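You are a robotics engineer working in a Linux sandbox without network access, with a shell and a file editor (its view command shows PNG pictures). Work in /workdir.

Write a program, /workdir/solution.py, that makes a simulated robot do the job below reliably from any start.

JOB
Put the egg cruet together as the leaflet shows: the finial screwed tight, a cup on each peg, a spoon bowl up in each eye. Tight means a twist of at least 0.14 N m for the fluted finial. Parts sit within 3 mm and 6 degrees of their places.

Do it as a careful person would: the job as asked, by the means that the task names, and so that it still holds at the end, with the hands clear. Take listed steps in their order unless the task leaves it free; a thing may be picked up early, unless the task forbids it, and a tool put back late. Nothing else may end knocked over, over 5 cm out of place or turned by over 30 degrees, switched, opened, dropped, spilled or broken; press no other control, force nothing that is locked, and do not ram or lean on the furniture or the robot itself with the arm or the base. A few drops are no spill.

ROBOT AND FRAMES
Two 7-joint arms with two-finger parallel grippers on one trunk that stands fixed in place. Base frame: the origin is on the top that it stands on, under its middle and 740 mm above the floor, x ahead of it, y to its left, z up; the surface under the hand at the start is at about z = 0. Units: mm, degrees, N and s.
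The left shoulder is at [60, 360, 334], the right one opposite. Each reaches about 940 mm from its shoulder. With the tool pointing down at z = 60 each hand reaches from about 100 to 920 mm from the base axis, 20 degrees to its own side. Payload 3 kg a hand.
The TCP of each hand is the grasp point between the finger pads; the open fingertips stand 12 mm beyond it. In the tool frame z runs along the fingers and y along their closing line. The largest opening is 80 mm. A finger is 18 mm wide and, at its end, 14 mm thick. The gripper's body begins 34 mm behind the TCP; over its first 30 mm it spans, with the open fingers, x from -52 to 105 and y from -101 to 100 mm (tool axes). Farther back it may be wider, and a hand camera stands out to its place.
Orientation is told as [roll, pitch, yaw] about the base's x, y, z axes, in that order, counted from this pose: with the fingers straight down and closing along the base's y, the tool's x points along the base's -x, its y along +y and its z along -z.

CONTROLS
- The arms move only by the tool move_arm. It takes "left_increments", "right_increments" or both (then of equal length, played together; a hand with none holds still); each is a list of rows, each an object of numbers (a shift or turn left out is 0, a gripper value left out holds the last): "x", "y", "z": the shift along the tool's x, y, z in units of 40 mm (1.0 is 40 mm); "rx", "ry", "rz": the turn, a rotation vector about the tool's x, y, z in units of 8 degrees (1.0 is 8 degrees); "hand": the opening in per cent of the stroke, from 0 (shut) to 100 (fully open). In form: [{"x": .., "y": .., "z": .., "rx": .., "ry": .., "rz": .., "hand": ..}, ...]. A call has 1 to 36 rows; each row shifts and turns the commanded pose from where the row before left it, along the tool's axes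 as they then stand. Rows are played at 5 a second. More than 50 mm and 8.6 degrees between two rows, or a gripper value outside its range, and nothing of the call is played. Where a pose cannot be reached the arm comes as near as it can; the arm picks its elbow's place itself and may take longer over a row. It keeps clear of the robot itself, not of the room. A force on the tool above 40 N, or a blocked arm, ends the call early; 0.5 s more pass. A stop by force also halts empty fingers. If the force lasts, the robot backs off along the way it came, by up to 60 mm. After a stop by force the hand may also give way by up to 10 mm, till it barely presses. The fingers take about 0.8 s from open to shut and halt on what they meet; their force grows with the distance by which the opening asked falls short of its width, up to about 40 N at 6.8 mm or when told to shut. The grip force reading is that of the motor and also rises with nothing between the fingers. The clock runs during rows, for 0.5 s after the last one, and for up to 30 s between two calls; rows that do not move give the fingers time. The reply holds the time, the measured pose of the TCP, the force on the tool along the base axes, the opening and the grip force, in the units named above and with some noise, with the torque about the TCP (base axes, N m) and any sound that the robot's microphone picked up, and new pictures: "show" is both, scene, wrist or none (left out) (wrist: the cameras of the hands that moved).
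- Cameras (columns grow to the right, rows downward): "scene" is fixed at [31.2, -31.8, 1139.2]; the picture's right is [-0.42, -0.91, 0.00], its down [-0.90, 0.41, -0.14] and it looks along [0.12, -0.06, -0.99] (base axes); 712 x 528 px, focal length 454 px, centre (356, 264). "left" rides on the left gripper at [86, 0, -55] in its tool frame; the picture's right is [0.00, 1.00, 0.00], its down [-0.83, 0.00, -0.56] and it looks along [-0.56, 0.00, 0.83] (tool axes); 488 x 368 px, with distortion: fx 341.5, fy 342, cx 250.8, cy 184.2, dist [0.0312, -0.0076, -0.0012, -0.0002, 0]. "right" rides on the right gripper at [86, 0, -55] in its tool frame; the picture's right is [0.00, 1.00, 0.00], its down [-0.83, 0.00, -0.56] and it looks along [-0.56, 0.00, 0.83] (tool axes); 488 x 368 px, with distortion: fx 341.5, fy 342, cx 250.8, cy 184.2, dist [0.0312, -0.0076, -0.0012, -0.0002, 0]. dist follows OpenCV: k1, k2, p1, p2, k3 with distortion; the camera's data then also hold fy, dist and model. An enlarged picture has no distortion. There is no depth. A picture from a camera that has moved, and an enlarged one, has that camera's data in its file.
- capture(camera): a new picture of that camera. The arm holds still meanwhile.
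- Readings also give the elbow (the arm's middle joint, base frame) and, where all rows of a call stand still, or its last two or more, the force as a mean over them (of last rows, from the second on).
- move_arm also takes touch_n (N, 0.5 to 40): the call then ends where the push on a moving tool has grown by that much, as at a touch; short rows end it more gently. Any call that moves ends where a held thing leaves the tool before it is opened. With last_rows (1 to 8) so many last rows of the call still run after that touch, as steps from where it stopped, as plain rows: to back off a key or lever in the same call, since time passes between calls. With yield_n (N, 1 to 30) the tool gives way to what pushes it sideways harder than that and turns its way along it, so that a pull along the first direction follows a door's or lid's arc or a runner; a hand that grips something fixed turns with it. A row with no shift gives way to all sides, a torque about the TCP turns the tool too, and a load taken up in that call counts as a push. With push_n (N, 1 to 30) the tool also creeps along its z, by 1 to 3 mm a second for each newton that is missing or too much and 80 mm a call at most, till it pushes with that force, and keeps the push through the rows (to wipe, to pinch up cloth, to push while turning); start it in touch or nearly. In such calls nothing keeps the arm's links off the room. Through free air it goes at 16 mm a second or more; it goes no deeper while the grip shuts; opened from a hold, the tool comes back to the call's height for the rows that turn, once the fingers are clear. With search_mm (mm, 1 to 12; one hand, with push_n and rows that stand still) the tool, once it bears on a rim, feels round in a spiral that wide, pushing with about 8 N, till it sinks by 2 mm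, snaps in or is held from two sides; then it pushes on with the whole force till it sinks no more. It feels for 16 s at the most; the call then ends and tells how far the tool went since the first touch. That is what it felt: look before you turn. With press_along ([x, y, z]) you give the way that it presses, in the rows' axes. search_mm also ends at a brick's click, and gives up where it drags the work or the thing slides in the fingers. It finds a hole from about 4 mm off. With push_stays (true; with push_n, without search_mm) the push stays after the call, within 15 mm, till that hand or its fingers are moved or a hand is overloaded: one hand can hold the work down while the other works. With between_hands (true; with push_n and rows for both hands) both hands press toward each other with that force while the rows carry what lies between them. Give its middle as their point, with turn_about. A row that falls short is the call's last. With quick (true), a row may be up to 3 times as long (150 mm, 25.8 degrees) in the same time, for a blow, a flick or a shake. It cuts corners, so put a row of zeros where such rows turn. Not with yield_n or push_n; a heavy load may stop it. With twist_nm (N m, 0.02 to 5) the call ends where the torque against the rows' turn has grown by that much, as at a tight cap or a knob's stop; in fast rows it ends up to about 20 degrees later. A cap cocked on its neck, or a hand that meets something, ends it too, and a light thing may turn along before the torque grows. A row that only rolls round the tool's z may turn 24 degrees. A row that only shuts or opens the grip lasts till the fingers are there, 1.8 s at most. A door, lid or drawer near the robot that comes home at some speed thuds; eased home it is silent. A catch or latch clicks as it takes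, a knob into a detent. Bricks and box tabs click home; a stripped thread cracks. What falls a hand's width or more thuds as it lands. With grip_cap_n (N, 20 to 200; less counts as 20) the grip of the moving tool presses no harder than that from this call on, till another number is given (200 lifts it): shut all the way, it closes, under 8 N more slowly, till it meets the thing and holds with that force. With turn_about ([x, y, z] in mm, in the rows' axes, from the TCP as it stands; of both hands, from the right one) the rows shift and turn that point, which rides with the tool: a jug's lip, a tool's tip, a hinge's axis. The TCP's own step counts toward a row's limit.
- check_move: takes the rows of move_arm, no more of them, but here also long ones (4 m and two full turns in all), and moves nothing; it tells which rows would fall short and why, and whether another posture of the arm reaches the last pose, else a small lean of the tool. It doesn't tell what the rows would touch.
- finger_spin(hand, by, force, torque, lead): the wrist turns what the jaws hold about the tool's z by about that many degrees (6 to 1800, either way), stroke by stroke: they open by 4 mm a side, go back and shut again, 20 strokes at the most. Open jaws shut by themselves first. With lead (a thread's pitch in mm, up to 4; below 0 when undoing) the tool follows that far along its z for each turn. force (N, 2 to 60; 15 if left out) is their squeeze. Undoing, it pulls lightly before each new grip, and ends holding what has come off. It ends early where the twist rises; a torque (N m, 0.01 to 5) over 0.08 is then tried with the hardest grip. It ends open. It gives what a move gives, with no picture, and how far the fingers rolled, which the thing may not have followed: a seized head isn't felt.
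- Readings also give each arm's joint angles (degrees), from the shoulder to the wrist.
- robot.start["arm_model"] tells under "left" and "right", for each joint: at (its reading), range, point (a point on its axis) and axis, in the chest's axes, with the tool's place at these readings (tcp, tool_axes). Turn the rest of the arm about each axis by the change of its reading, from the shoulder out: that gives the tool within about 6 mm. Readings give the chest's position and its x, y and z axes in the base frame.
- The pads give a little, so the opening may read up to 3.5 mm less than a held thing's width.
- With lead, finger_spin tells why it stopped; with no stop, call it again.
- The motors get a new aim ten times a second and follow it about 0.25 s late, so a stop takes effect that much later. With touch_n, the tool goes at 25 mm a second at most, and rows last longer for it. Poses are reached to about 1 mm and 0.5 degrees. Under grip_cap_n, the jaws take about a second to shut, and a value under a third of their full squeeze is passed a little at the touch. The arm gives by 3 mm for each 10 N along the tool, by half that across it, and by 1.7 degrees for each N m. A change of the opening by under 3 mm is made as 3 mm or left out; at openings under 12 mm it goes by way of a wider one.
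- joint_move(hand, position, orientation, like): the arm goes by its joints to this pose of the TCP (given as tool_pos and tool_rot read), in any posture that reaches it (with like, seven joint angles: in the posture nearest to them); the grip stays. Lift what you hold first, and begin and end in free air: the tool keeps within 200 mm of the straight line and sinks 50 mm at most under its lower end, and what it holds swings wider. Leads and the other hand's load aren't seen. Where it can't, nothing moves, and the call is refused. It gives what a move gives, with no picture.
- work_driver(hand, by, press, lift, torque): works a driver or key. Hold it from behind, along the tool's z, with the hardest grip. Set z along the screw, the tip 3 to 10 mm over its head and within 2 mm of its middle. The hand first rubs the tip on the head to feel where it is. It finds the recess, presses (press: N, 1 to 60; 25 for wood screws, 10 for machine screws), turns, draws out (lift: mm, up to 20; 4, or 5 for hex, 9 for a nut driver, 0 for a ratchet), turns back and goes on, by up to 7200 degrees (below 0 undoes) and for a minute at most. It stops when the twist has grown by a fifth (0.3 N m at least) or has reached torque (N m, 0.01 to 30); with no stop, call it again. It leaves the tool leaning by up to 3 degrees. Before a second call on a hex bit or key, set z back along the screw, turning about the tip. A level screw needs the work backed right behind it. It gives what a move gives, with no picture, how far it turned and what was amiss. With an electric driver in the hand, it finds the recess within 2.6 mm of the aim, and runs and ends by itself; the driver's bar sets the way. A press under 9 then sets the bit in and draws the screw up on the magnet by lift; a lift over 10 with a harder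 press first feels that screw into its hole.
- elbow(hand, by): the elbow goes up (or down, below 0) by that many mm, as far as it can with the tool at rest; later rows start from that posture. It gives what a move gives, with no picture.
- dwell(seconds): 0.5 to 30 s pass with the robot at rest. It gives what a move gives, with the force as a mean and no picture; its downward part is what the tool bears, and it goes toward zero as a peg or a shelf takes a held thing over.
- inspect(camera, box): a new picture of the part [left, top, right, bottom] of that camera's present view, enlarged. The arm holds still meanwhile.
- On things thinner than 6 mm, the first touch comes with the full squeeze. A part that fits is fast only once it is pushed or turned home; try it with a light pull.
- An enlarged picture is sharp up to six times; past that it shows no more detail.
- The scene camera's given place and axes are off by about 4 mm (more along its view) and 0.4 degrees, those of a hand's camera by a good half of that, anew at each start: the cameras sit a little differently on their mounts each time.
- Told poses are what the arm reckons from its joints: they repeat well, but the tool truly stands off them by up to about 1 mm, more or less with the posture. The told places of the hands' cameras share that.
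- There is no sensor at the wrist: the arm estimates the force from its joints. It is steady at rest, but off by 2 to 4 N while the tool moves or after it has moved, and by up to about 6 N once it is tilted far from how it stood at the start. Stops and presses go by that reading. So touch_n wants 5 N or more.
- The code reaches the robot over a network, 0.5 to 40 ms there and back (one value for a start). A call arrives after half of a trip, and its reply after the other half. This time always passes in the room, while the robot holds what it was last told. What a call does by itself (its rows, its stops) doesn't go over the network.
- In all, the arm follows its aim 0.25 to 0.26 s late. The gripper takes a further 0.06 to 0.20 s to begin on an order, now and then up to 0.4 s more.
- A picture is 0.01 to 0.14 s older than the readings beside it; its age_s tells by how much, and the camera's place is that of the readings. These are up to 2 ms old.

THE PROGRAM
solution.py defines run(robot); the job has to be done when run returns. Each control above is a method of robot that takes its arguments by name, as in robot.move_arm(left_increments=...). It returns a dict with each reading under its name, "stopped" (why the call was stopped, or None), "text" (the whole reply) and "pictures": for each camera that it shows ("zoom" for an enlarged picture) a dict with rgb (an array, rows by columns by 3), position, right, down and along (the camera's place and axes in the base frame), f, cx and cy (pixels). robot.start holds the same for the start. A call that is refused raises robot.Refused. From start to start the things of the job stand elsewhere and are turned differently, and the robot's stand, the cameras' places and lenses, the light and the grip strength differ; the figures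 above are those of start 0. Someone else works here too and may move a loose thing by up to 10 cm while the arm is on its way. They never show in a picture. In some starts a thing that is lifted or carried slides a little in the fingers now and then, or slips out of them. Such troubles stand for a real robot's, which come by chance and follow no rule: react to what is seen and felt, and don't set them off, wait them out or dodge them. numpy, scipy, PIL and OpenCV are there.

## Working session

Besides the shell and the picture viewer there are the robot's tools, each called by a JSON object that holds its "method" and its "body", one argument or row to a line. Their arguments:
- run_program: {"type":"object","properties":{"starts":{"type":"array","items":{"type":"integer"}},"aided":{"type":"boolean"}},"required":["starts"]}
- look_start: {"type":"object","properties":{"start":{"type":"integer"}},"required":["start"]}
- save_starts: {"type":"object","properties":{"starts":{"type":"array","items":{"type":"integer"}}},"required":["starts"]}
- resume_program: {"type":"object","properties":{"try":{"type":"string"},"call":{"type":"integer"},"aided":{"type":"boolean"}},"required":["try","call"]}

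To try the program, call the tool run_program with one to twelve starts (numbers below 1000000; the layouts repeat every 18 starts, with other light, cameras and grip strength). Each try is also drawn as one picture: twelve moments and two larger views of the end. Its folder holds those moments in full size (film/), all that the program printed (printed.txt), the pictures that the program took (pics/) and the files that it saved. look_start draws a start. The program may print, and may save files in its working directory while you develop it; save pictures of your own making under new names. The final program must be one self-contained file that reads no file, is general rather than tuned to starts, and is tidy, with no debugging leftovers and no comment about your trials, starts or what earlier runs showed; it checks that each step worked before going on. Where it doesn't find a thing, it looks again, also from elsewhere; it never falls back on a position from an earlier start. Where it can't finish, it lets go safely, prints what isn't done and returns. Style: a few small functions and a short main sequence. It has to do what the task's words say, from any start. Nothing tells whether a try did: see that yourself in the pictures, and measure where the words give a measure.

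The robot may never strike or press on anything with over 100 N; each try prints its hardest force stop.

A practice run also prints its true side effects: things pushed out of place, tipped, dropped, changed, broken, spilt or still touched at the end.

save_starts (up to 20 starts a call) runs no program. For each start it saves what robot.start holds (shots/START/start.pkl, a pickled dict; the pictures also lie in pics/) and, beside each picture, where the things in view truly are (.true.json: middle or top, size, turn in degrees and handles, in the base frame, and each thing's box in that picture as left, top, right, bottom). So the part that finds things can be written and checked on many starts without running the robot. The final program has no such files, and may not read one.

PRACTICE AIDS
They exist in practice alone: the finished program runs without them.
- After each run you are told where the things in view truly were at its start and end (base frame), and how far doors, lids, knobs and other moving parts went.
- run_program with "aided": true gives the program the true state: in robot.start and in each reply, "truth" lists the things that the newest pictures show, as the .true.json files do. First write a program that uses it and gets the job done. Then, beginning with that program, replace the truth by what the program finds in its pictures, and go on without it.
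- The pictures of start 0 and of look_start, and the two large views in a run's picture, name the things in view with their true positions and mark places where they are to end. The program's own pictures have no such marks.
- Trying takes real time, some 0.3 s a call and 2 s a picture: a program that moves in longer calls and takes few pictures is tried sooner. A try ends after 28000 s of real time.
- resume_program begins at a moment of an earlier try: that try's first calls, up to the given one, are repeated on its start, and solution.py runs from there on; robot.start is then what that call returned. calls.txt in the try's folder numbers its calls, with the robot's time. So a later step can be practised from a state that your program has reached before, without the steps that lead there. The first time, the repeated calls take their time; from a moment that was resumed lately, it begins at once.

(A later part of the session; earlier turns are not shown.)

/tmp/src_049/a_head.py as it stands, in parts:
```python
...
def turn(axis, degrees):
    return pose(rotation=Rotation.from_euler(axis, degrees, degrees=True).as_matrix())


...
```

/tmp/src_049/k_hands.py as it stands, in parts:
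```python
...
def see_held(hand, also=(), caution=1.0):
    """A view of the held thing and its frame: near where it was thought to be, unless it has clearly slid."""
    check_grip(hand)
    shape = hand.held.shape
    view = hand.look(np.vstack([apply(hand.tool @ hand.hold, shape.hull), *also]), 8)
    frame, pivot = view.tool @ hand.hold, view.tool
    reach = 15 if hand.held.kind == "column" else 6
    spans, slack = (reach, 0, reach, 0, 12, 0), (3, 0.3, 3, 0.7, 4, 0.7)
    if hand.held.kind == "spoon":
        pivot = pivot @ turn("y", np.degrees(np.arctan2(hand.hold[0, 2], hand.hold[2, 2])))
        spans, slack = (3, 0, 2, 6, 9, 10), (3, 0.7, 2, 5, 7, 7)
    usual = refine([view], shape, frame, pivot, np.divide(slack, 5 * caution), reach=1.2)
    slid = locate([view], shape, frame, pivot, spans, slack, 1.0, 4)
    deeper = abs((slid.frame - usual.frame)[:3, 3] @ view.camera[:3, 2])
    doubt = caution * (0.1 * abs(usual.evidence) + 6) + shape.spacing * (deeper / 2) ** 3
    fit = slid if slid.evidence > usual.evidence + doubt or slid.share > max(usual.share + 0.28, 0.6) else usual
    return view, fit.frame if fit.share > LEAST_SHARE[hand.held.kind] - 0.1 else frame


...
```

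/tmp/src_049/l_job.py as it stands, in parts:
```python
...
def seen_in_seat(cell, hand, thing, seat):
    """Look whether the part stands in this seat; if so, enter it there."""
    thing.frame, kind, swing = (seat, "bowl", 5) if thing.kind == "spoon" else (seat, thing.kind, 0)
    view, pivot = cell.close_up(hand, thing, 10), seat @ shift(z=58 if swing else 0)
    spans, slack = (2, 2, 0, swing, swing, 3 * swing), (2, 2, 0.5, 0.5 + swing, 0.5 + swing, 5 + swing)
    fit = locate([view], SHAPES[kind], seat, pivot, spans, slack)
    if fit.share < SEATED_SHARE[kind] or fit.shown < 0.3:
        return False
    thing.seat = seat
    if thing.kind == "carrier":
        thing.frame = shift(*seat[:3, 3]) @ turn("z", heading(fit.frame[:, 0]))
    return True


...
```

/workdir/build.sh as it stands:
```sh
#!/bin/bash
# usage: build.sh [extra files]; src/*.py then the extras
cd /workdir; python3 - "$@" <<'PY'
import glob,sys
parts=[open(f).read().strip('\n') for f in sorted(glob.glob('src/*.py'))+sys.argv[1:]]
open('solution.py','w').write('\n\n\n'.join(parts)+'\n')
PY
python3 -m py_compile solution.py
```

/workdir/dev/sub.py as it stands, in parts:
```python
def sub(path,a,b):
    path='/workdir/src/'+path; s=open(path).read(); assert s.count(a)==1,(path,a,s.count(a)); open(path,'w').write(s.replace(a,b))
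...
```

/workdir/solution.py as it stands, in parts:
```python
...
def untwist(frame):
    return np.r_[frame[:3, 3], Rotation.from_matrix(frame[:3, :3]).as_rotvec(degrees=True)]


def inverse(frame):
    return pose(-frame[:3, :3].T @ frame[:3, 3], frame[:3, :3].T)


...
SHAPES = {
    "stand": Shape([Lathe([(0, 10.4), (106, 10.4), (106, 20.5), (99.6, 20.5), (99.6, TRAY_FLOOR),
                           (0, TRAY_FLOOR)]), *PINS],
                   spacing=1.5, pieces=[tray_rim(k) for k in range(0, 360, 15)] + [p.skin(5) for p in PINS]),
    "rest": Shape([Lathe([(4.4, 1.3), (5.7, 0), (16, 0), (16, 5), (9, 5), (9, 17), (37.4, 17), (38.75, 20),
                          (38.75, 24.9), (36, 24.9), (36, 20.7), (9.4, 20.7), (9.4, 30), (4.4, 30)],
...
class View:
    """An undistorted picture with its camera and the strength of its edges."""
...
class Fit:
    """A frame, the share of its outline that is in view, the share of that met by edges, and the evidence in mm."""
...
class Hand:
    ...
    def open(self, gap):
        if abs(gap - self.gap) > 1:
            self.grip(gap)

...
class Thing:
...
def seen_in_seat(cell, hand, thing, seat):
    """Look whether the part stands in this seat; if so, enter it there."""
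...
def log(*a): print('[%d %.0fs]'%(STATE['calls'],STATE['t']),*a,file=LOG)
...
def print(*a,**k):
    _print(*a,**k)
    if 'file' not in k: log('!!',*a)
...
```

View /workdir/v/m.png

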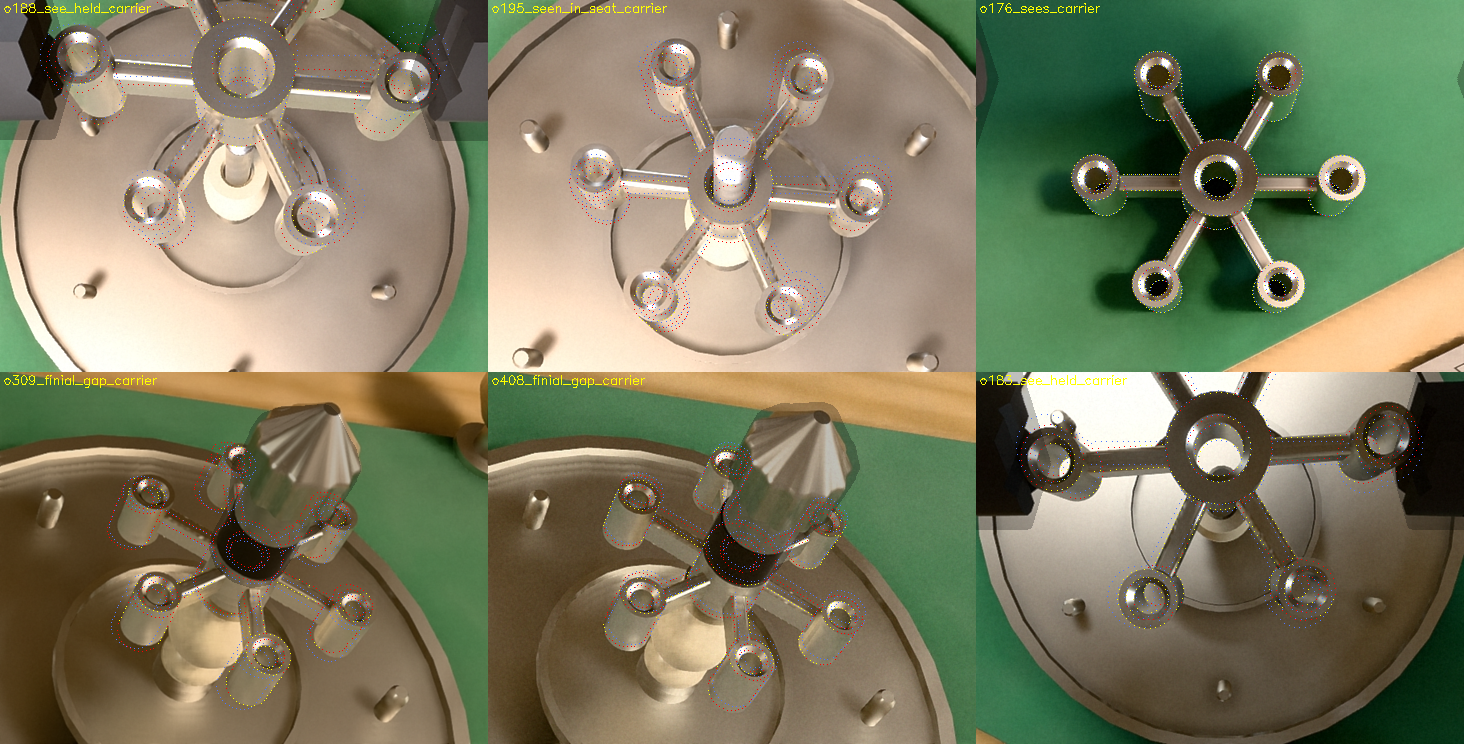

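```bash
cd /workdir && python3 - <<'EOF'
import sys; sys.path.insert(0,'dev')
from sub import sub
sub('k_hands.py','''    if hand.held.kind == "spoon":
        pivot = pivot @ turn("y", np.degrees(np.arctan2(hand.hold[0, 2], hand.hold[2, 2])))
        spans, slack = (3, 0, 2, 6, 9, 10), (3, 0.7, 2, 5, 7, 7)
''','''    if hand.held.kind in PLAY:
        pivot = pivot @ turn("y", np.degrees(np.arctan2(hand.hold[0, 2], hand.hold[2, 2])))
        spans, slack = PLAY[hand.held.kind]
''')
sub('l_job.py','''    spans, slack = (2, 2, 0, swing, swing, 3 * swing), (2, 2, 0.5, 0.5 + swing, 0.5 + swing, 5 + swing)
''','''    spin = 28 if kind == "carrier" else 3 * swing
    spans, slack = (2, 2, 0, swing, swing, spin), (2, 2, 0.5, 0.5 + swing, 0.5 + swing, 5 + spin / 3)
''')
EOF
sed -n 1,14p src/k_hands.py; grep -n "def look" -A22 src/*.py | grep -v look_over | head -50
```

```text
# ---------------------------------------------------------------- taking and placing

SQUEEZE, HOVER = 20, 60
SLIDES = {"collar": 7, "spoon": 28}  # so far over its seat a threaded part may be let go, to spare the fingers room


def choose_plan(cell, things, goals, bound, grips=None):
    """The best plan for any of the things that the arm's own check agrees with, or None; goes over the thing."""
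    for _ in range(8):
        best = Plan(cost=bound)
        for thing in things:
            if best.cost > 2.5:
src/f_arm.py:212:    def look(self, points=None, margin=0.0):
src/f_arm.py-213-        """A picture: the whole view, or enlarged to the points with a margin (mm) round them."""
src/f_arm.py-214-        if points is None:
src/f_arm.py-215-            picture = self.robot.capture(camera=self.side)["pictures"][self.side]
src/f_arm.py-216-        else:
src/f_arm.py-217-            self.wide.camera = self.camera_at(self.tool)
src/f_arm.py-218-            pixels, pad = self.wide.project(points), margin * self.wide.scale(points.mean(0))
src/f_arm.py-219-            low, high = np.clip([pixels.min(0) - pad, pixels.max(0) + pad], 0, self.wide.size)
src/f_arm.py-220-            half = self.wide.size / 2 * np.clip(((high - low) / self.wide.size).max(), 1 / 6, 1)
src/f_arm.py-221-            middle = np.clip((low + high) / 2, half, self.wide.size - half)
src/f_arm.py-222-            box = np.round(np.r_[middle - half, middle + half]).astype(int).tolist()
src/f_arm.py-223-            picture = self.robot.inspect(camera=self.side, box=box)["pictures"]["zoom"]
src/f_arm.py-224-        view = View(picture, self.mount_error)
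src/f_arm.py-225-        view.tool = view.told @ inverse(self.mount)
src/f_arm.py-226-        for box in corners(finger_boxes(self.gap)):
src/f_arm.py-227-            view.block(apply(view.tool, box), 0.7 * view.scale(view.tool[:3, 3]))
src/f_arm.py-228-        return view
src/f_arm.py-229-
src/f_arm.py-230-
--
src/j_cell.py-129-        """Bring the scene up to date round the point: forget the parts that are gone, and enter new ones."""
src/j_cell.py-130-        hand, scene = self.go_and_view(point, 420, rolls=(0, 180, 30, -30, 150, 210, 90, -90)), self.scene
src/j_cell.py-131-        view, loose = hand.look(), scene.loose(*RESTING)
src/j_cell.py-132-        for spoon in [Thing("spoon", hole) for hole in scene.free_holes()]:
src/j_cell.py-133-            if len(scene.all("spoon")) < COUNTS["spoon"] and view.shows(view.project(spoon.middle)):
src/j_cell.py-134-                scene.things += [spoon] * self.sees(hand, spoon)
src/j_cell.py-135-        reach, contrast = (280, 0.055) if self.surveys and scene.lacking() else (170, 0.08)
src/j_cell.py-136-        hide_surroundings(view, scene, self.hands, reach)
src/j_cell.py-137-        hide(view, [thing for thing in scene.things if thing not in loose])
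src/j_cell.py-138-        for thing in sorted(loose, key=lambda thing: -thing.middle[2]):
src/j_cell.py-139-            fit = Fit([view], thing.shape, thing.frame, 2.0)
src/j_cell.py-140-            if fit.shown < 0.6 or fit.share > 0.55 or self.confirm(hand, thing):
src/j_cell.py-141-                hide(view, [thing], 3)
src/j_cell.py-142-        for _ in range(16):
src/j_cell.py-143-            pixel, busy = view.busiest(8 * view.scale(point), contrast)
src/j_cell.py-144-            if busy < (0.12 if scene.lacking() else 0.35):
src/j_cell.py-145-                break
src/j_cell.py-146-            spot = view.ground(pixel, scene.floor(view.ground(pixel, 25)) + 16)
src/j_cell.py-147-            zoom = hand.look(spot[None], 60)
src/j_cell.py-148-            hide_surroundings(zoom, scene, self.hands, reach, 0 if scene.strayed & scene.lacking() else 5)
src/j_cell.py-149-            hide(zoom, scene.things, 0.5)
src/j_cell.py-150-            view.block(spot + 18 * ring(18, 5))
```

```bash
cd /workdir && python3 - <<'EOF'
import sys; sys.path.insert(0,'dev')
from sub import sub
sub('k_hands.py','''to spare the fingers room
''','''to spare the fingers room
PLAY = {"spoon": ((3, 0, 2, 6, 9, 10), (3, 0.7, 2, 5, 7, 7)),  # spans and slack of parts that may also skew in the grip
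        "carrier": ((5, 0, 5, 5, 10, 8), (3, 0.3, 3, 3, 4, 5))}
''')
EOF
./build.sh && cat > /tmp/t_car.py <<'EOF'
import sys,glob,pickle,time,types
sys.path.insert(0,'/workdir')
import numpy as np, cv2
import solution as S
from solution import *
def load(f):
    d,frames=pickle.load(open(f,'rb'))
    v=View.__new__(View); v.__dict__.update(d); v.responses={}
    logs = np.log(cv2.GaussianBlur(v.rgb.astype(np.float32), (0, 0), 0.8) + 20)
    colours = logs @ np.float32([[1 / 3, 1, 0.35], [1 / 3, -1, 0.35], [1 / 3, 0, -0.7]])
    gx, gy = (cv2.Scharr(colours, -1, *axis) / 32 for axis in ((1, 0), (0, 1)))
    v.tensor = np.dstack([(gx * gx).sum(2), 2 * (gx * gy).sum(2), (gy * gy).sum(2)])
    return v,frames
S.check_grip=lambda h:None
mode=sys.argv[1]
for f in sorted(glob.glob('/workdir/runs/04[29]_start*/*%s_carrier.pkl'%mode)):
    v,(F,G)=load(f); t=time.time()
    if mode=='see_held':
        h=types.SimpleNamespace(held=Thing('carrier',F),tool=v.tool,hold=inverse(v.tool)@F,look=lambda *a:v)
        _,H=see_held(h)
        print(f.split('/')[-2],'old',untwist(inverse(F)@G).round(1),'new',untwist(inverse(F)@H).round(1),'share %.2f -> %.2f'%(Fit([v],SHAPES['carrier'],G,1.0).share,Fit([v],SHAPES['carrier'],H,1.0).share),'%.1fs'%(time.time()-t),flush=True)
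    else:
        th=Thing('carrier',F); c=types.SimpleNamespace(close_up=lambda *a:v)
        ok=seen_in_seat(c,None,th,F)
        print(f.split('/')[-2],ok,'old',untwist(inverse(F)@G).round(1),'new',untwist(inverse(F)@th.frame).round(1),'%.1fs'%(time.time()-t),flush=True)
EOF
(/usr/bin/time -v python3 /tmp/t_car.py see_held > /tmp/a.txt 2>/tmp/a.err || python3 /tmp/t_car.py see_held > /tmp/a.txt 2>&1) & python3 /tmp/t_car.py seen_in_seat > /tmp/b.txt 2>&1; wait; cat /tmp/a.txt /tmp/b.txt; grep -i "maximum res" /tmp/a.err
```

```text
042_start156 old [ 0.9  1.  -0.3  0.3  0.1 -0.1] new [ 0.9  1.  -0.3  0.4  0.1 -0.1] share 0.82 -> 0.82 4.5s
042_start157 old [ 0.4  0.1 -0.1  0.2 -0.4  0.1] new [ 0.3  0.1 -0.   0.  -0.4  0.1] share 0.81 -> 0.81 4.5s
042_start158 old [ 0.1 -0.4 -0.1  0.2 -0.3 -0.1] new [ 0.1 -0.4 -0.1  0.2 -0.3 -0.1] share 0.72 -> 0.73 4.5s
042_start159 old [-0.1 -0.3 -0.3  0.  -0.3 -0. ] new [-0.1 -0.2 -0.3 -0.1 -0.3  0. ] share 0.77 -> 0.77 4.6s
042_start160 old [ 0.7  0.4  0.7  0.2 -0.  -0. ] new [ 0.7  0.4  0.5  0.2 -0.  -0. ] share 0.77 -> 0.76 4.5s
042_start161 old [ 0.6  0.2 -0.1  0.3 -0.4 -0.1] new [ 0.6  0.2 -0.1  0.1 -0.4 -0.1] share 0.80 -> 0.80 4.6s
042_start162 old [ 0.8  0.2 -0.4  0.2 -0.1  0.2] new [ 0.8  0.2 -0.2 -0.1 -0.3  0.3] share 0.82 -> 0.82 4.5s
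042_start163 old [-0.2 -0.1  0.7  0.5 -0.2  0. ] new [-0.2 -0.1  0.6  0.2 -0.1  0. ] share 0.83 -> 0.83 4.4s
042_start164 old [-0.2  0.3 -0.5  0.2 -0.3  0.1] new [-0.2  0.3 -0.5  0.2 -0.3  0.1] share 0.73 -> 0.73 4.4s
042_start165 old [ 0.6  0.6 -0.8  0.3 -0.3  0.3] new [ 0.6  0.5 -0.6  0.5 -0.2  0.2] share 0.84 -> 0.84 4.4s
042_start166 old [-0.1  0.1 -0.5  0.6 -0.4  0.1] new [-0.2  0.  -0.4  0.6 -0.2  0.1] share 0.72 -> 0.72 4.4s
042_start167 old [ 0.   0.2 -3.8  0.4 -0.1 -2. ] new [ 0.   0.2 -3.7  0.4 -0.1 -2. ] share 0.79 -> 0.80 4.5s
049_start198 old [-0.2  0.2 -0.1  0.3 -0.1 -0.3] new [-0.2  0.1 -0.1  0.4  0.  -0.4] share 0.82 -> 0.82 4.5s
049_start199 old [ 0.6 -0.1  0.   0.4 -0.6  0. ] new [ 0.6 -0.   0.   0.4 -0.6  0. ] share 0.81 -> 0.81 4.5s
049_start201 old [ 0.2  0.2  0.3  0.1 -0.6  0.1] new [ 0.2  0.2  0.3  0.1 -0.4  0. ] share 0.88 -> 0.87 4.5s
049_start202 old [-0.6 -0.2 -3.3  0.6 -0.2 -1.6] new [-0.4 -0.3 -4.1 -0.1  0.2 -4.9] share 0.63 -> 0.79 4.5s
049_start203 old [-0.   0.3  0.1  0.2 -0.3 -0.4] new [-0.   0.3  0.   0.5  0.1 -0.5] share 0.74 -> 0.74 4.4s
049_start204 old [ 0.3  0.5 -0.7  0.6 -0.4 -0. ] new [ 0.3  0.4 -0.5  0.6 -0.1 -0.1] share 0.83 -> 0.83 4.4s
049_start205 old [ 0.7  0.7 -0.5  0.3 -0.3 -0.2] new [ 0.7  0.6 -0.4  0.5 -0.1 -0.2] share 0.74 -> 0.75 4.4s
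049_start206 old [ 0.4  0.5 -0.5  0.6  0.1  0.1] new [ 0.4  0.5 -0.4  0.6  0.2  0. ] share 0.81 -> 0.81 4.5s
049_start208 old [ 0.6  0.3 -2.   0.7 -1.5  2.8] new [ 0.4  0.5 -2.   0.5 -0.4  3.9] share 0.74 -> 0.77 4.5s
049_start211 old [-0.2 -0.  -0.2  0.5 -0.7  0.2] new [-0.2 -0.1 -0.2  0.4 -0.4  0.2] share 0.77 -> 0.78 4.5s
049_start213 old [-0.3  0.4 -0.3 -0.1 -0.  -0.2] new [-0.3  0.4 -0.3 -0.2 -0.1 -0.2] share 0.86 -> 0.86 4.4s
049_start214 old [ 0.2  0.3 -0.4  0.5 -0.1  0.1] new [ 0.2  0.3 -0.3  0.5 -0.1  0.1] share 0.79 -> 0.79 4.3s
042_start156 True old [ 0.4 -0.3 -0.7  0.2 -0.1  0.5] new [ 0.   0.   0.  -0.   0.   0.5] 0.6s
042_start157 True old [ 0.3 -0.3 -0.6  0.2  0.  -0. ] new [ 0.  0.  0. -0. -0. -0.] 0.6s
042_start158 True old [-0.5 -0.2 -0.5  0.2 -0.3  0. ] new [0. 0. 0. 0. 0. 0.] 0.6s
042_start159 True old [-0.  -0.3 -0.8  0.2 -0.1 -0.2] new [ 0.   0.   0.  -0.   0.  -0.2] 0.6s
042_start160 True old [ 0.   0.7 -0.3  0.1 -0.2  0. ] new [ 0.  0.  0. -0.  0.  0.] 0.6s
042_start161 True old [-0.3 -0.4 -0.5  0.3 -0.3  0.2] new [ 0.   0.   0.   0.  -0.   0.2] 0.6s
042_start162 True old [-0.1 -0.1 -0.5  0.3 -0.1 -0.3] new [ 0.   0.   0.   0.  -0.  -0.3] 0.6s
042_start163 True old [-0.8 -0.  -0.2  0.4 -0.2  0.1] new [ 0.   0.   0.   0.  -0.   0.1] 0.6s
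042_start164 True old [-0.2 -0.1 -0.8  0.1 -0.2  0.3] new [ 0.   0.   0.  -0.  -0.   0.3] 0.6s
042_start165 True old [-0.2  0.2 -0.8  0.3 -0.1  0.1] new [ 0.   0.   0.  -0.  -0.   0.1] 0.6s
042_start166 True old [-0.4 -1.  -0.3  0.4 -0.3  0.6] new [ 0.   0.   0.  -0.   0.   0.6] 0.6s
042_start167 True old [-1.  -0.4 -0.5  0.3 -0.3 -0. ] new [ 0.  0.  0. -0.  0. -0.] 0.7s
049_start198 True old [-0.4 -0.1 -0.4  0.3 -0.3  0.1] new [0.  0.  0.  0.  0.  0.1] 0.6s
049_start199 True old [-0.2 -0.3 -0.4  0.1 -0.2 -0.4] new [ 0.   0.   0.  -0.   0.  -0.4] 0.6s
049_start201 True old [-0.7  0.3 -0.5  0.2 -0.2  0.2] new [ 0.   0.   0.  -0.  -0.   0.2] 0.6s
049_start202 True old [-1.2 -0.8 -0.1  0.1 -0.1 -1.2] new [ 0.   0.   0.   0.  -0.  -6.2] 0.6s
049_start202 True old [-1.1 -0.2 -0.  -0.2  0.3 -1.9] new [ 0.   0.   0.   0.  -0.  -6.2] 0.6s
049_start202 True old [-0.5 -0.5  0.  -0.2  0.1 -2.1] new [ 0.   0.   0.   0.  -0.  -6.2] 0.7s
049_start202 True old [-1.1 -0.2  0.   0.1  0.2 -2.4] new [ 0.   0.   0.   0.  -0.  -6.1] 0.6s
049_start203 True old [ 0.3 -0.2 -0.3  0.1 -0.2  0.1] new [ 0.   0.   0.  -0.   0.   0.1] 0.6s
049_start204 True old [-0.3 -0.2 -0.6  0.3 -0.3  0.1] new [ 0.   0.   0.  -0.  -0.   0.1] 0.6s
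049_start205 True old [-0.6 -0.6 -0.2  0.2 -0.3  0.4] new [0.  0.  0.  0.  0.  0.4] 0.6s
049_start206 True old [-0.2 -0.7 -0.6  0.2 -0.1 -0.1] new [ 0.   0.   0.  -0.   0.  -0.1] 0.6s
049_start208 True old [-0.2 -0.2 -0.4  0.2 -0.2  1.2] new [ 0.   0.   0.  -0.   0.   1.2] 0.6s
049_start211 True old [-0.4  0.1 -0.5  0.3 -0.5  0. ] new [ 0.  0.  0.  0. -0.  0.] 0.7s
049_start213 True old [-0.1 -0.1 -0.3  0.2 -0.2 -0.3] new [ 0.   0.   0.  -0.   0.  -0.3] 0.6s
049_start214 True old [-1.2  0.2 -0.3  0.4 -0.3  0.1] new [ 0.   0.   0.  -0.   0.   0.1] 0.6s
```

```bash
cd /workdir && sed -e "s#04\[29\]_start\*#049_start202#" /tmp/t_car.py > /tmp/t_car2.py && echo "import resource; print('peak MB', resource.getrusage(resource.RUSAGE_SELF).ru_maxrss/1024)" >> /tmp/t_car2.py && python3 /tmp/t_car2.py see_held; ./build.sh; awk 'length>120' solution.py; wc -l solution.py; grep -n "open(\|pickle\|log(\|STATE\|truth" solution.py; grep -n "#" solution.py | cut -c1-150; rm -rf /tmp/src_050; cp -r src /tmp/src_050; free -m; df -h /workdir | tail -1
```

```text
049_start202 old [-0.6 -0.2 -3.3  0.6 -0.2 -1.6] new [-0.4 -0.3 -4.1 -0.1  0.2 -4.9] share 0.63 -> 0.79 4.5s
peak MB 148.61328125
1732 solution.py
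282:        logs = np.log(cv2.GaussianBlur(self.rgb.astype(np.float32), (0, 0), 0.8) + 20)
658:    def open(self, gap):
1136:                    hand.open(gap)
1164:        hand.open(max(free, default=hand.gap))
1336:    hand.open(plan.grip.open)
27:# ---------------------------------------------------------------- poses
81:# ---------------------------------------------------------------- shapes
260:# ---------------------------------------------------------------- pictures
478:# ---------------------------------------------------------------- the robot's body
708:# ---------------------------------------------------------------- what stands where
810:# ---------------------------------------------------------------- planning grasps and ways
1018:# ---------------------------------------------------------------- finding things
1021:FALLEN = {"rest": 180, "finial": 132}  # a further tilt that a part may rest with after a fall
1118:# ---------------------------------------------------------------- moving about and looking
1292:# ---------------------------------------------------------------- taking and placing
1295:SLIDES = {"collar": 7, "spoon": 28}  # so far over its seat a threaded part may be let go, to spare the fingers room
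1296:PLAY = {"spoon": ((3, 0, 2, 6, 9, 10), (3, 0.7, 2, 5, 7, 7)),  # spans and slack of parts that may also skew in the grip
1500:# ---------------------------------------------------------------- the job
               total        used        free      shared  buff/cache   available
Mem:            3984         427        3390          13         442        3557
Swap:              0           0           0
/dev/vda        252G   12G   70G  15% /
```

{"method": "run_program", "body": {
  "starts": [216,218,220,221,225,227,228,229,230,233]
}}

```text
start 216: the program ran to its end; ended at 1634 s after 839 calls; force stops 0; side effects: none; picture: runs/050_start216/film.png
truly, at the start (base frame, mm): spoon rest middle [450.0, 40.0, 24.0], turned -90.0 degrees; cream column middle [356.0, 79.0, 29.0], turned 113.0 degrees; spoon carrier middle [442.0, -339.0, 17.0], turned -66.0 degrees; black collar middle [97.0, 234.0, 7.0], turned -72.0 degrees; plated egg cup middle [273.0, 243.0, 36.0], turned 65.0 degrees; egg spoon middle [254.0, -365.0, 65.0], turned -90.0 degrees; plated egg cup middle [130.0, 158.0, 27.0], turned 52.0 degrees; egg spoon middle [254.0, -415.0, 65.0], turned -90.0 degrees; plated egg cup middle [438.0, 218.0, 36.0], turned -117.0 degrees; egg spoon middle [254.0, -465.0, 65.0], turned -90.0 degrees; plated egg cup middle [546.0, 272.0, 19.0], turned 4.0 degrees; egg spoon middle [314.0, -366.0, 65.0], turned -90.0 degrees; plated egg cup middle [481.0, 121.0, 36.0], turned 83.0 degrees; egg spoon middle [314.0, -415.0, 65.0], turned -90.0 degrees; plated egg cup middle [364.0, 200.0, 36.0], turned 132.0 degrees; egg spoon middle [314.0, -465.0, 65.0], turned -90.0 degrees
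truly, at the end (base frame, mm): spoon rest middle [355.0, -120.0, 40.0], turned -60.0 degrees; cream column middle [355.0, -121.0, 75.0], turned 169.0 degrees; spoon carrier middle [356.0, -120.0, 103.0], turned 30.0 degrees; plated egg cup middle [289.0, -82.0, 52.0], turned -174.0 degrees; egg spoon middle [371.0, -145.0, 101.0], turned 19.0 degrees; plated egg cup middle [289.0, -159.0, 52.0], turned -112.0 degrees; egg spoon middle [327.0, -120.0, 101.0], turned -92.0 degrees; plated egg cup middle [421.0, -83.0, 52.0], turned -113.0 degrees; egg spoon middle [341.0, -145.0, 101.0], turned -30.0 degrees; plated egg cup middle [355.0, -45.0, 52.0], turned -150.0 degrees; egg spoon middle [370.0, -94.0, 101.0], turned 149.0 degrees; plated egg cup middle [421.0, -157.0, 52.0], turned 9.0 degrees; egg spoon middle [386.0, -120.0, 101.0], turned 88.0 degrees; plated egg cup middle [356.0, -196.0, 52.0], turned 86.0 degrees; egg spoon middle [341.0, -94.0, 101.0], turned -150.0 degrees; fluted finial middle [355.0, -120.0, 146.0], turned -16.0 degrees
Trying anew: the right hand did not get through: stopped in row 4 (right hand): the held thing left the tool; the commanded pose is now the measured one

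start 218: the program ran to its end; ended at 1686 s after 878 calls; force stops 0; side effects: none; picture: runs/050_start218/film.png
truly, at the start (base frame, mm): spoon rest middle [464.0, 38.0, 24.0], turned 93.0 degrees; cream column middle [373.0, 15.0, 29.0], turned -54.0 degrees; spoon carrier middle [482.0, -313.0, 17.0], turned 6.0 degrees; black collar middle [284.0, 141.0, 16.0], turned 59.0 degrees; plated egg cup middle [110.0, 33.0, 27.0], turned 172.0 degrees; egg spoon middle [254.0, -365.0, 65.0], turned -90.0 degrees; plated egg cup middle [219.0, 226.0, 36.0], turned -172.0 degrees; egg spoon middle [254.0, -415.0, 65.0], turned -90.0 degrees; plated egg cup middle [332.0, 103.0, 36.0], turned 95.0 degrees; egg spoon middle [254.0, -465.0, 65.0], turned -90.0 degrees; plated egg cup middle [383.0, 249.0, 36.0], turned -91.0 degrees; egg spoon middle [314.0, -366.0, 65.0], turned -90.0 degrees; plated egg cup middle [501.0, 134.0, 36.0], turned -36.0 degrees; egg spoon middle [314.0, -415.0, 65.0], turned -90.0 degrees; plated egg cup middle [322.0, 274.0, 36.0], turned -10.0 degrees; egg spoon middle [314.0, -465.0, 65.0], turned -90.0 degrees
truly, at the end (base frame, mm): spoon rest middle [355.0, -120.0, 40.0], turned 165.0 degrees; cream column middle [355.0, -120.0, 75.0], turned -22.0 degrees; spoon carrier middle [355.0, -121.0, 103.0], turned 150.0 degrees; black collar middle [355.0, -120.0, 118.0], turned -77.0 degrees; plated egg cup middle [290.0, -159.0, 52.0], turned 6.0 degrees; egg spoon middle [370.0, -146.0, 101.0], turned 29.0 degrees; plated egg cup middle [289.0, -82.0, 52.0], turned -52.0 degrees; egg spoon middle [325.0, -121.0, 101.0], turned -90.0 degrees; plated egg cup middle [356.0, -197.0, 52.0], turned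 66.0 degrees; egg spoon middle [341.0, -146.0, 101.0], turned -30.0 degrees; plated egg cup middle [420.0, -83.0, 52.0], turned -91.0 degrees; egg spoon middle [369.0, -95.0, 101.0], turned 148.0 degrees; plated egg cup middle [355.0, -44.0, 52.0], turned -97.0 degrees; egg spoon middle [340.0, -94.0, 101.0], turned -149.0 degrees; plated egg cup middle [421.0, -159.0, 52.0], turned -25.0 degrees; egg spoon middle [385.0, -121.0, 101.0], turned 90.0 degrees
Trying anew: the finial is not where it was seen
Trying anew: the spoon is not in the fingers (opening 0.0 mm)

start 220: the program ran to its end; ended at 1428 s after 773 calls; force stops 0; side effects: none; picture: runs/050_start220/film.png
truly, at the start (base frame, mm): spoon rest middle [450.0, 40.0, 24.0], turned -90.0 degrees; cream column middle [381.0, 8.0, 29.0], turned -87.0 degrees; spoon carrier middle [462.0, -338.0, 17.0], turned 93.0 degrees; black collar middle [210.0, 96.0, 16.0], turned -118.0 degrees; plated egg cup middle [267.0, 186.0, 36.0], turned 126.0 degrees; egg spoon middle [254.0, -365.0, 65.0], turned -90.0 degrees; plated egg cup middle [120.0, 245.0, 27.0], turned 70.0 degrees; egg spoon middle [254.0, -415.0, 65.0], turned -90.0 degrees; plated egg cup middle [343.0, 156.0, 36.0], turned -32.0 degrees; egg spoon middle [254.0, -465.0, 65.0], turned -90.0 degrees; plated egg cup middle [550.0, 279.0, 19.0], turned 96.0 degrees; egg spoon middle [314.0, -366.0, 65.0], turned -90.0 degrees; plated egg cup middle [421.0, 151.0, 36.0], turned 42.0 degrees; egg spoon middle [314.0, -415.0, 65.0], turned -90.0 degrees; plated egg cup middle [406.0, 233.0, 36.0], turned 80.0 degrees; egg spoon middle [314.0, -465.0, 65.0], turned -90.0 degrees
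truly, at the end (base frame, mm): spoon rest middle [355.0, -119.0, 40.0], turned -74.0 degrees; cream column middle [355.0, -120.0, 75.0], turned -86.0 degrees; spoon carrier middle [356.0, -120.0, 103.0], turned -150.0 degrees; plated egg cup middle [290.0, -82.0, 52.0], turned -144.0 degrees; egg spoon middle [371.0, -146.0, 101.0], turned 29.0 degrees; plated egg cup middle [290.0, -158.0, 52.0], turned -50.0 degrees; egg spoon middle [326.0, -120.0, 101.0], turned -91.0 degrees; plated egg cup middle [420.0, -158.0, 52.0], turned -63.0 degrees; egg spoon middle [341.0, -146.0, 101.0], turned -31.0 degrees; plated egg cup middle [356.0, -45.0, 52.0], turned -96.0 degrees; egg spoon middle [371.0, -94.0, 101.0], turned 148.0 degrees; plated egg cup middle [421.0, -83.0, 52.0], turned 42.0 degrees; egg spoon middle [386.0, -120.0, 101.0], turned 89.0 degrees; plated egg cup middle [356.0, -196.0, 52.0], turned 20.0 degrees; egg spoon middle [341.0, -95.0, 101.0], turned -149.0 degrees; fluted finial middle [355.0, -120.0, 146.0], turned -57.0 degrees

start 221: the program ran to its end; ended at 1603 s after 832 calls; force stops 0; side effects: none; picture: runs/050_start221/film.png
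truly, at the start (base frame, mm): spoon rest middle [450.0, 140.0, 24.0], turned -90.0 degrees; cream column middle [488.0, 55.0, 29.0], turned -43.0 degrees; spoon carrier middle [429.0, -236.0, 17.0], turned 88.0 degrees; black collar middle [155.0, 238.0, 7.0], turned -164.0 degrees; plated egg cup middle [284.0, 187.0, 36.0], turned 31.0 degrees; egg spoon middle [254.0, -265.0, 65.0], turned -90.0 degrees; plated egg cup middle [269.0, 360.0, 36.0], turned -165.0 degrees; egg spoon middle [254.0, -315.0, 65.0], turned -90.0 degrees; plated egg cup middle [549.0, 223.0, 18.0], turned -94.0 degrees; egg spoon middle [254.0, -365.0, 65.0], turned -90.0 degrees; plated egg cup middle [334.0, 292.0, 36.0], turned -176.0 degrees; egg spoon middle [314.0, -266.0, 65.0], turned -90.0 degrees; plated egg cup middle [400.0, 280.0, 36.0], turned 34.0 degrees; egg spoon middle [314.0, -315.0, 65.0], turned -90.0 degrees; plated egg cup middle [402.0, 355.0, 36.0], turned -178.0 degrees; egg spoon middle [314.0, -365.0, 65.0], turned -90.0 degrees
truly, at the end (base frame, mm): spoon rest middle [355.0, -20.0, 40.0], turned -60.0 degrees; cream column middle [355.0, -19.0, 75.0], turned -104.0 degrees; spoon carrier middle [355.0, -19.0, 103.0], turned 31.0 degrees; plated egg cup middle [355.0, 56.0, 52.0], turned 47.0 degrees; egg spoon middle [341.0, -46.0, 101.0], turned -30.0 degrees; plated egg cup middle [290.0, 19.0, 52.0], turned -29.0 degrees; egg spoon middle [370.0, -45.0, 101.0], turned 30.0 degrees; plated egg cup middle [289.0, -57.0, 52.0], turned -75.0 degrees; egg spoon middle [325.0, -20.0, 101.0], turned -90.0 degrees; plated egg cup middle [421.0, 17.0, 52.0], turned -178.0 degrees; egg spoon middle [341.0, 6.0, 101.0], turned -149.0 degrees; plated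 egg cup middle [355.0, -96.0, 52.0], turned -11.0 degrees; egg spoon middle [370.0, 7.0, 101.0], turned 150.0 degrees; plated egg cup middle [420.0, -58.0, 52.0], turned 137.0 degrees; egg spoon middle [385.0, -19.0, 101.0], turned 90.0 degrees; fluted finial middle [355.0, -20.0, 146.0], turned 0.0 degrees

start 225: the program ran to its end; ended at 1512 s after 797 calls; force stops 0; side effects: none; picture: runs/050_start225/film.png
truly, at the start (base frame, mm): spoon rest middle [471.0, 58.0, 24.0], turned 162.0 degrees; cream column middle [381.0, 39.0, 29.0], turned -19.0 degrees; spoon carrier middle [439.0, -284.0, 17.0], turned -135.0 degrees; black collar middle [236.0, 78.0, 16.0], turned -84.0 degrees; plated egg cup middle [229.0, 276.0, 36.0], turned 178.0 degrees; egg spoon middle [254.0, -365.0, 65.0], turned -90.0 degrees; plated egg cup middle [142.0, 157.0, 27.0], turned -148.0 degrees; egg spoon middle [254.0, -415.0, 65.0], turned -90.0 degrees; plated egg cup middle [331.0, 150.0, 36.0], turned 2.0 degrees; egg spoon middle [254.0, -465.0, 65.0], turned -90.0 degrees; plated egg cup middle [420.0, 322.0, 19.0], turned 25.0 degrees; egg spoon middle [314.0, -366.0, 65.0], turned -90.0 degrees; plated egg cup middle [312.0, 55.0, 36.0], turned -175.0 degrees; egg spoon middle [314.0, -415.0, 65.0], turned -90.0 degrees; plated egg cup middle [354.0, 278.0, 36.0], turned 79.0 degrees; egg spoon middle [314.0, -465.0, 65.0], turned -90.0 degrees
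truly, at the end (base frame, mm): spoon rest middle [354.0, -120.0, 40.0], turned 104.0 degrees; cream column middle [355.0, -119.0, 75.0], turned -5.0 degrees; spoon carrier middle [355.0, -119.0, 103.0], turned -29.0 degrees; plated egg cup middle [355.0, -195.0, 52.0], turned 118.0 degrees; egg spoon middle [371.0, -145.0, 101.0], turned 30.0 degrees; plated egg cup middle [289.0, -158.0, 52.0], turned 63.0 degrees; egg spoon middle [326.0, -121.0, 101.0], turned -90.0 degrees; plated egg cup middle [420.0, -157.0, 52.0], turned -29.0 degrees; egg spoon middle [341.0, -146.0, 101.0], turned -30.0 degrees; plated egg cup middle [355.0, -45.0, 52.0], turned -168.0 degrees; egg spoon middle [370.0, -93.0, 101.0], turned 148.0 degrees; plated egg cup middle [290.0, -82.0, 52.0], turned -115.0 degrees; egg spoon middle [386.0, -119.0, 101.0], turned 88.0 degrees; plated egg cup middle [421.0, -83.0, 52.0], turned 34.0 degrees; egg spoon middle [339.0, -93.0, 101.0], turned -150.0 degrees; fluted finial middle [355.0, -120.0, 146.0], turned 68.0 degrees

start 227: the program ran to its end; ended at 1339 s after 729 calls; force stops 0; side effects: none; picture: runs/050_start227/film.png
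truly, at the start (base frame, mm): spoon rest middle [450.0, 140.0, 24.0], turned -90.0 degrees; cream column middle [327.0, 188.0, 29.0], turned -159.0 degrees; spoon carrier middle [450.0, -180.0, 17.0], turned -90.0 degrees; black collar middle [268.0, 375.0, 16.0], turned -136.0 degrees; plated egg cup middle [219.0, 159.0, 36.0], turned 39.0 degrees; egg spoon middle [254.0, -265.0, 65.0], turned -90.0 degrees; plated egg cup middle [136.0, 104.0, 27.0], turned 3.0 degrees; egg spoon middle [254.0, -315.0, 65.0], turned -90.0 degrees; plated egg cup middle [357.0, 295.0, 36.0], turned -148.0 degrees; egg spoon middle [254.0, -365.0, 65.0], turned -90.0 degrees; plated egg cup middle [549.0, 306.0, 19.0], turned 91.0 degrees; egg spoon middle [314.0, -266.0, 65.0], turned -90.0 degrees; plated egg cup middle [440.0, 235.0, 36.0], turned -90.0 degrees; egg spoon middle [314.0, -315.0, 65.0], turned -90.0 degrees; plated egg cup middle [459.0, 336.0, 36.0], turned 172.0 degrees; egg spoon middle [314.0, -365.0, 65.0], turned -90.0 degrees
truly, at the end (base frame, mm): spoon rest middle [355.0, -20.0, 40.0], turned -60.0 degrees; cream column middle [355.0, -21.0, 75.0], turned -151.0 degrees; spoon carrier middle [355.0, -20.0, 103.0], turned 33.0 degrees; black collar middle [355.0, -20.0, 118.0], turned 124.0 degrees; plated egg cup middle [290.0, 19.0, 52.0], turned 144.0 degrees; egg spoon middle [371.0, -44.0, 101.0], turned 28.0 degrees; plated egg cup middle [290.0, -58.0, 52.0], turned -147.0 degrees; egg spoon middle [324.0, -21.0, 101.0], turned -89.0 degrees; plated egg cup middle [355.0, 57.0, 52.0], turned -74.0 degrees; egg spoon middle [342.0, -46.0, 101.0], turned -30.0 degrees; plated egg cup middle [355.0, -95.0, 52.0], turned 154.0 degrees;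 egg spoon middle [368.0, 7.0, 101.0], turned 151.0 degrees; plated egg cup middle [421.0, 17.0, 52.0], turned -90.0 degrees; egg spoon middle [384.0, -18.0, 101.0], turned 90.0 degrees; plated egg cup middle [420.0, -58.0, 52.0], turned 141.0 degrees; egg spoon middle [338.0, 5.0, 101.0], turned -150.0 degrees

start 228: the program ran to its end; ended at 1345 s after 722 calls; force stops 0; side effects: none; picture: runs/050_start228/film.png
truly, at the start (base frame, mm): spoon rest middle [450.0, 40.0, 24.0], turned -90.0 degrees; cream column middle [373.0, 87.0, 29.0], turned -164.0 degrees; spoon carrier middle [482.0, -304.0, 17.0], turned 16.0 degrees; black collar middle [195.0, 264.0, 7.0], turned 126.0 degrees; plated egg cup middle [257.0, 73.0, 36.0], turned -150.0 degrees; egg spoon middle [254.0, -365.0, 65.0], turned -90.0 degrees; plated egg cup middle [98.0, 77.0, 27.0], turned -82.0 degrees; egg spoon middle [254.0, -415.0, 65.0], turned -90.0 degrees; plated egg cup middle [324.0, 169.0, 36.0], turned 140.0 degrees; egg spoon middle [254.0, -465.0, 65.0], turned -90.0 degrees; plated egg cup middle [379.0, 248.0, 36.0], turned -128.0 degrees; egg spoon middle [314.0, -366.0, 65.0], turned -90.0 degrees; plated egg cup middle [457.0, 146.0, 36.0], turned -5.0 degrees; egg spoon middle [314.0, -415.0, 65.0], turned -90.0 degrees; plated egg cup middle [552.0, 206.0, 19.0], turned 70.0 degrees; egg spoon middle [314.0, -465.0, 65.0], turned -90.0 degrees
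truly, at the end (base frame, mm): spoon rest middle [355.0, -119.0, 40.0], turned -74.0 degrees; cream column middle [355.0, -119.0, 75.0], turned -150.0 degrees; spoon carrier middle [355.0, -119.0, 103.0], turned 150.0 degrees; black collar middle [355.0, -120.0, 118.0], turned 170.0 degrees; plated egg cup middle [290.0, -81.0, 52.0], turned -90.0 degrees; egg spoon middle [369.0, -145.0, 101.0], turned 30.0 degrees; plated egg cup middle [289.0, -157.0, 52.0], turned 83.0 degrees; egg spoon middle [325.0, -120.0, 101.0], turned -90.0 degrees; plated egg cup middle [356.0, -195.0, 52.0], turned 95.0 degrees; egg spoon middle [340.0, -145.0, 101.0], turned -30.0 degrees; plated egg cup middle [421.0, -157.0, 52.0], turned -143.0 degrees; egg spoon middle [369.0, -93.0, 101.0], turned 148.0 degrees; plated egg cup middle [421.0, -82.0, 52.0], turned -35.0 degrees; egg spoon middle [385.0, -119.0, 101.0], turned 86.0 degrees; plated egg cup middle [355.0, -43.0, 52.0], turned -132.0 degrees; egg spoon middle [339.0, -93.0, 101.0], turned -150.0 degrees

start 229: the program ran to its end; ended at 1766 s after 901 calls; force stops 0; side effects: none; picture: runs/050_start229/film.png
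truly, at the start (base frame, mm): spoon rest middle [450.0, 140.0, 24.0], turned -90.0 degrees; cream column middle [328.0, 162.0, 29.0], turned 162.0 degrees; spoon carrier middle [463.0, -214.0, 17.0], turned 31.0 degrees; black collar middle [286.0, 371.0, 16.0], turned -107.0 degrees; plated egg cup middle [172.0, 95.0, 27.0], turned -56.0 degrees; egg spoon middle [254.0, -265.0, 65.0], turned -90.0 degrees; plated egg cup middle [29.0, 193.0, 27.0], turned 80.0 degrees; egg spoon middle [254.0, -315.0, 65.0], turned -90.0 degrees; plated egg cup middle [333.0, 248.0, 36.0], turned -72.0 degrees; egg spoon middle [254.0, -365.0, 65.0], turned -90.0 degrees; plated egg cup middle [428.0, 379.0, 36.0], turned 168.0 degrees; egg spoon middle [314.0, -266.0, 65.0], turned -90.0 degrees; plated egg cup middle [406.0, 239.0, 36.0], turned -171.0 degrees; egg spoon middle [314.0, -315.0, 65.0], turned -90.0 degrees; plated egg cup middle [576.0, 400.0, 19.0], turned -48.0 degrees; egg spoon middle [314.0, -365.0, 65.0], turned -90.0 degrees
truly, at the end (base frame, mm): spoon rest middle [355.0, -20.0, 40.0], turned -59.0 degrees; cream column middle [355.0, -20.0, 75.0], turned -141.0 degrees; spoon carrier middle [355.0, -20.0, 103.0], turned 152.0 degrees; black collar middle [355.0, -20.0, 118.0], turned 55.0 degrees; plated egg cup middle [289.0, 19.0, 52.0], turned 48.0 degrees; egg spoon middle [370.0, -46.0, 101.0], turned 31.0 degrees; plated egg cup middle [289.0, -57.0, 52.0], turned -55.0 degrees; egg spoon middle [325.0, -21.0, 101.0], turned -91.0 degrees; plated egg cup middle [356.0, 56.0, 52.0], turned -27.0 degrees; egg spoon middle [341.0, -46.0, 101.0], turned -30.0 degrees; plated egg cup middle [421.0, -58.0, 52.0], turned 138.0 degrees; egg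 spoon middle [369.0, 6.0, 101.0], turned 157.0 degrees; plated egg cup middle [420.0, 18.0, 52.0], turned -155.0 degrees; egg spoon middle [384.0, -19.0, 101.0], turned 90.0 degrees; plated egg cup middle [355.0, -95.0, 52.0], turned -27.0 degrees; egg spoon middle [339.0, 6.0, 101.0], turned -147.0 degrees
Trying anew: the collar is not where it was seen

start 230: the program ran to its end; ended at 1612 s after 853 calls; force stops 0; side effects: none; picture: runs/050_start230/film.png
truly, at the start (base frame, mm): spoon rest middle [450.0, 40.0, 24.0], turned -90.0 degrees; cream column middle [488.0, -143.0, 29.0], turned 33.0 degrees; spoon carrier middle [414.0, -337.0, 17.0], turned -173.0 degrees; plated egg cup middle [234.0, 29.0, 36.0], turned 107.0 degrees; egg spoon middle [254.0, -365.0, 65.0], turned -90.0 degrees; egg spoon middle [254.0, -415.0, 65.0], turned -90.0 degrees; plated egg cup middle [332.0, 138.0, 36.0], turned 118.0 degrees; egg spoon middle [254.0, -465.0, 65.0], turned -90.0 degrees; plated egg cup middle [343.0, 269.0, 36.0], turned 25.0 degrees; egg spoon middle [314.0, -366.0, 65.0], turned -90.0 degrees; plated egg cup middle [470.0, 134.0, 36.0], turned -5.0 degrees; egg spoon middle [314.0, -415.0, 65.0], turned -90.0 degrees; plated egg cup middle [445.0, 198.0, 36.0], turned 11.0 degrees; egg spoon middle [314.0, -465.0, 65.0], turned -90.0 degrees; fluted finial middle [343.0, -303.0, 22.0], turned -18.0 degrees; cruet leaflet middle [622.0, -130.0, 133.0], turned -91.0 degrees
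truly, at the end (base frame, mm): spoon rest middle [356.0, -120.0, 40.0], turned -60.0 degrees; cream column middle [355.0, -120.0, 75.0], turned 164.0 degrees; spoon carrier middle [356.0, -120.0, 103.0], turned -92.0 degrees; plated egg cup middle [289.0, -82.0, 52.0], turned 166.0 degrees; egg spoon middle [370.0, -147.0, 101.0], turned 29.0 degrees; plated egg cup middle [288.0, -157.0, 52.0], turned -88.0 degrees; egg spoon middle [325.0, -119.0, 101.0], turned -91.0 degrees; plated egg cup middle [356.0, -44.0, 52.0], turned 148.0 degrees; egg spoon middle [339.0, -146.0, 101.0], turned -30.0 degrees; plated egg cup middle [420.0, -157.0, 52.0], turned 12.0 degrees; egg spoon middle [341.0, -94.0, 101.0], turned -157.0 degrees; plated egg cup middle [356.0, -196.0, 52.0], turned 11.0 degrees; egg spoon middle [385.0, -121.0, 101.0], turned 89.0 degrees; plated egg cup middle [422.0, -82.0, 52.0], turned 10.0 degrees; egg spoon middle [372.0, -95.0, 101.0], turned 150.0 degrees; fluted finial middle [355.0, -120.0, 146.0], turned 23.0 degrees
Trying anew: the spoon is not where it was seen

start 233: the program ran to its end; ended at 1513 s after 784 calls; force stops 0; side effects: none; picture: runs/050_start233/film.png
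truly, at the start (base frame, mm): spoon rest middle [465.0, 152.0, 24.0], turned -6.0 degrees; cream column middle [337.0, 180.0, 29.0], turned -45.0 degrees; spoon carrier middle [414.0, -185.0, 17.0], turned -92.0 degrees; black collar middle [256.0, 235.0, 16.0], turned 10.0 degrees; plated egg cup middle [229.0, 377.0, 36.0], turned 84.0 degrees; egg spoon middle [254.0, -265.0, 65.0], turned -90.0 degrees; plated egg cup middle [211.0, 298.0, 36.0], turned -91.0 degrees; egg spoon middle [254.0, -315.0, 65.0], turned -90.0 degrees; plated egg cup middle [442.0, 426.0, 19.0], turned 2.0 degrees; egg spoon middle [254.0, -365.0, 65.0], turned -90.0 degrees; plated egg cup middle [374.0, 312.0, 36.0], turned 147.0 degrees; egg spoon middle [314.0, -266.0, 65.0], turned -90.0 degrees; plated egg cup middle [472.0, 231.0, 36.0], turned 4.0 degrees; egg spoon middle [314.0, -315.0, 65.0], turned -90.0 degrees; plated egg cup middle [466.0, 298.0, 36.0], turned 2.0 degrees; egg spoon middle [314.0, -365.0, 65.0], turned -90.0 degrees
truly, at the end (base frame, mm): spoon rest middle [355.0, -20.0, 40.0], turned 30.0 degrees; cream column middle [354.0, -20.0, 75.0], turned -46.0 degrees; spoon carrier middle [355.0, -19.0, 103.0], turned -29.0 degrees; black collar middle [355.0, -20.0, 118.0], turned -1.0 degrees; plated egg cup middle [355.0, 56.0, 52.0], turned 160.0 degrees; egg spoon middle [371.0, -45.0, 101.0], turned 30.0 degrees; plated egg cup middle [290.0, 19.0, 52.0], turned 104.0 degrees; egg spoon middle [325.0, -20.0, 101.0], turned -89.0 degrees; plated egg cup middle [356.0, -95.0, 52.0], turned 81.0 degrees; egg spoon middle [341.0, -46.0, 101.0], turned -29.0 degrees; plated egg cup middle [289.0, -57.0, 52.0], turned 10.0 degrees; egg spoon middle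 [369.0, 7.0, 101.0], turned 151.0 degrees; plated egg cup middle [421.0, 18.0, 52.0], turned -86.0 degrees; egg spoon middle [385.0, -19.0, 101.0], turned 91.0 degrees; plated egg cup middle [421.0, -57.0, 52.0], turned -88.0 degrees; egg spoon middle [339.0, 7.0, 101.0], turned -149.0 degrees
```

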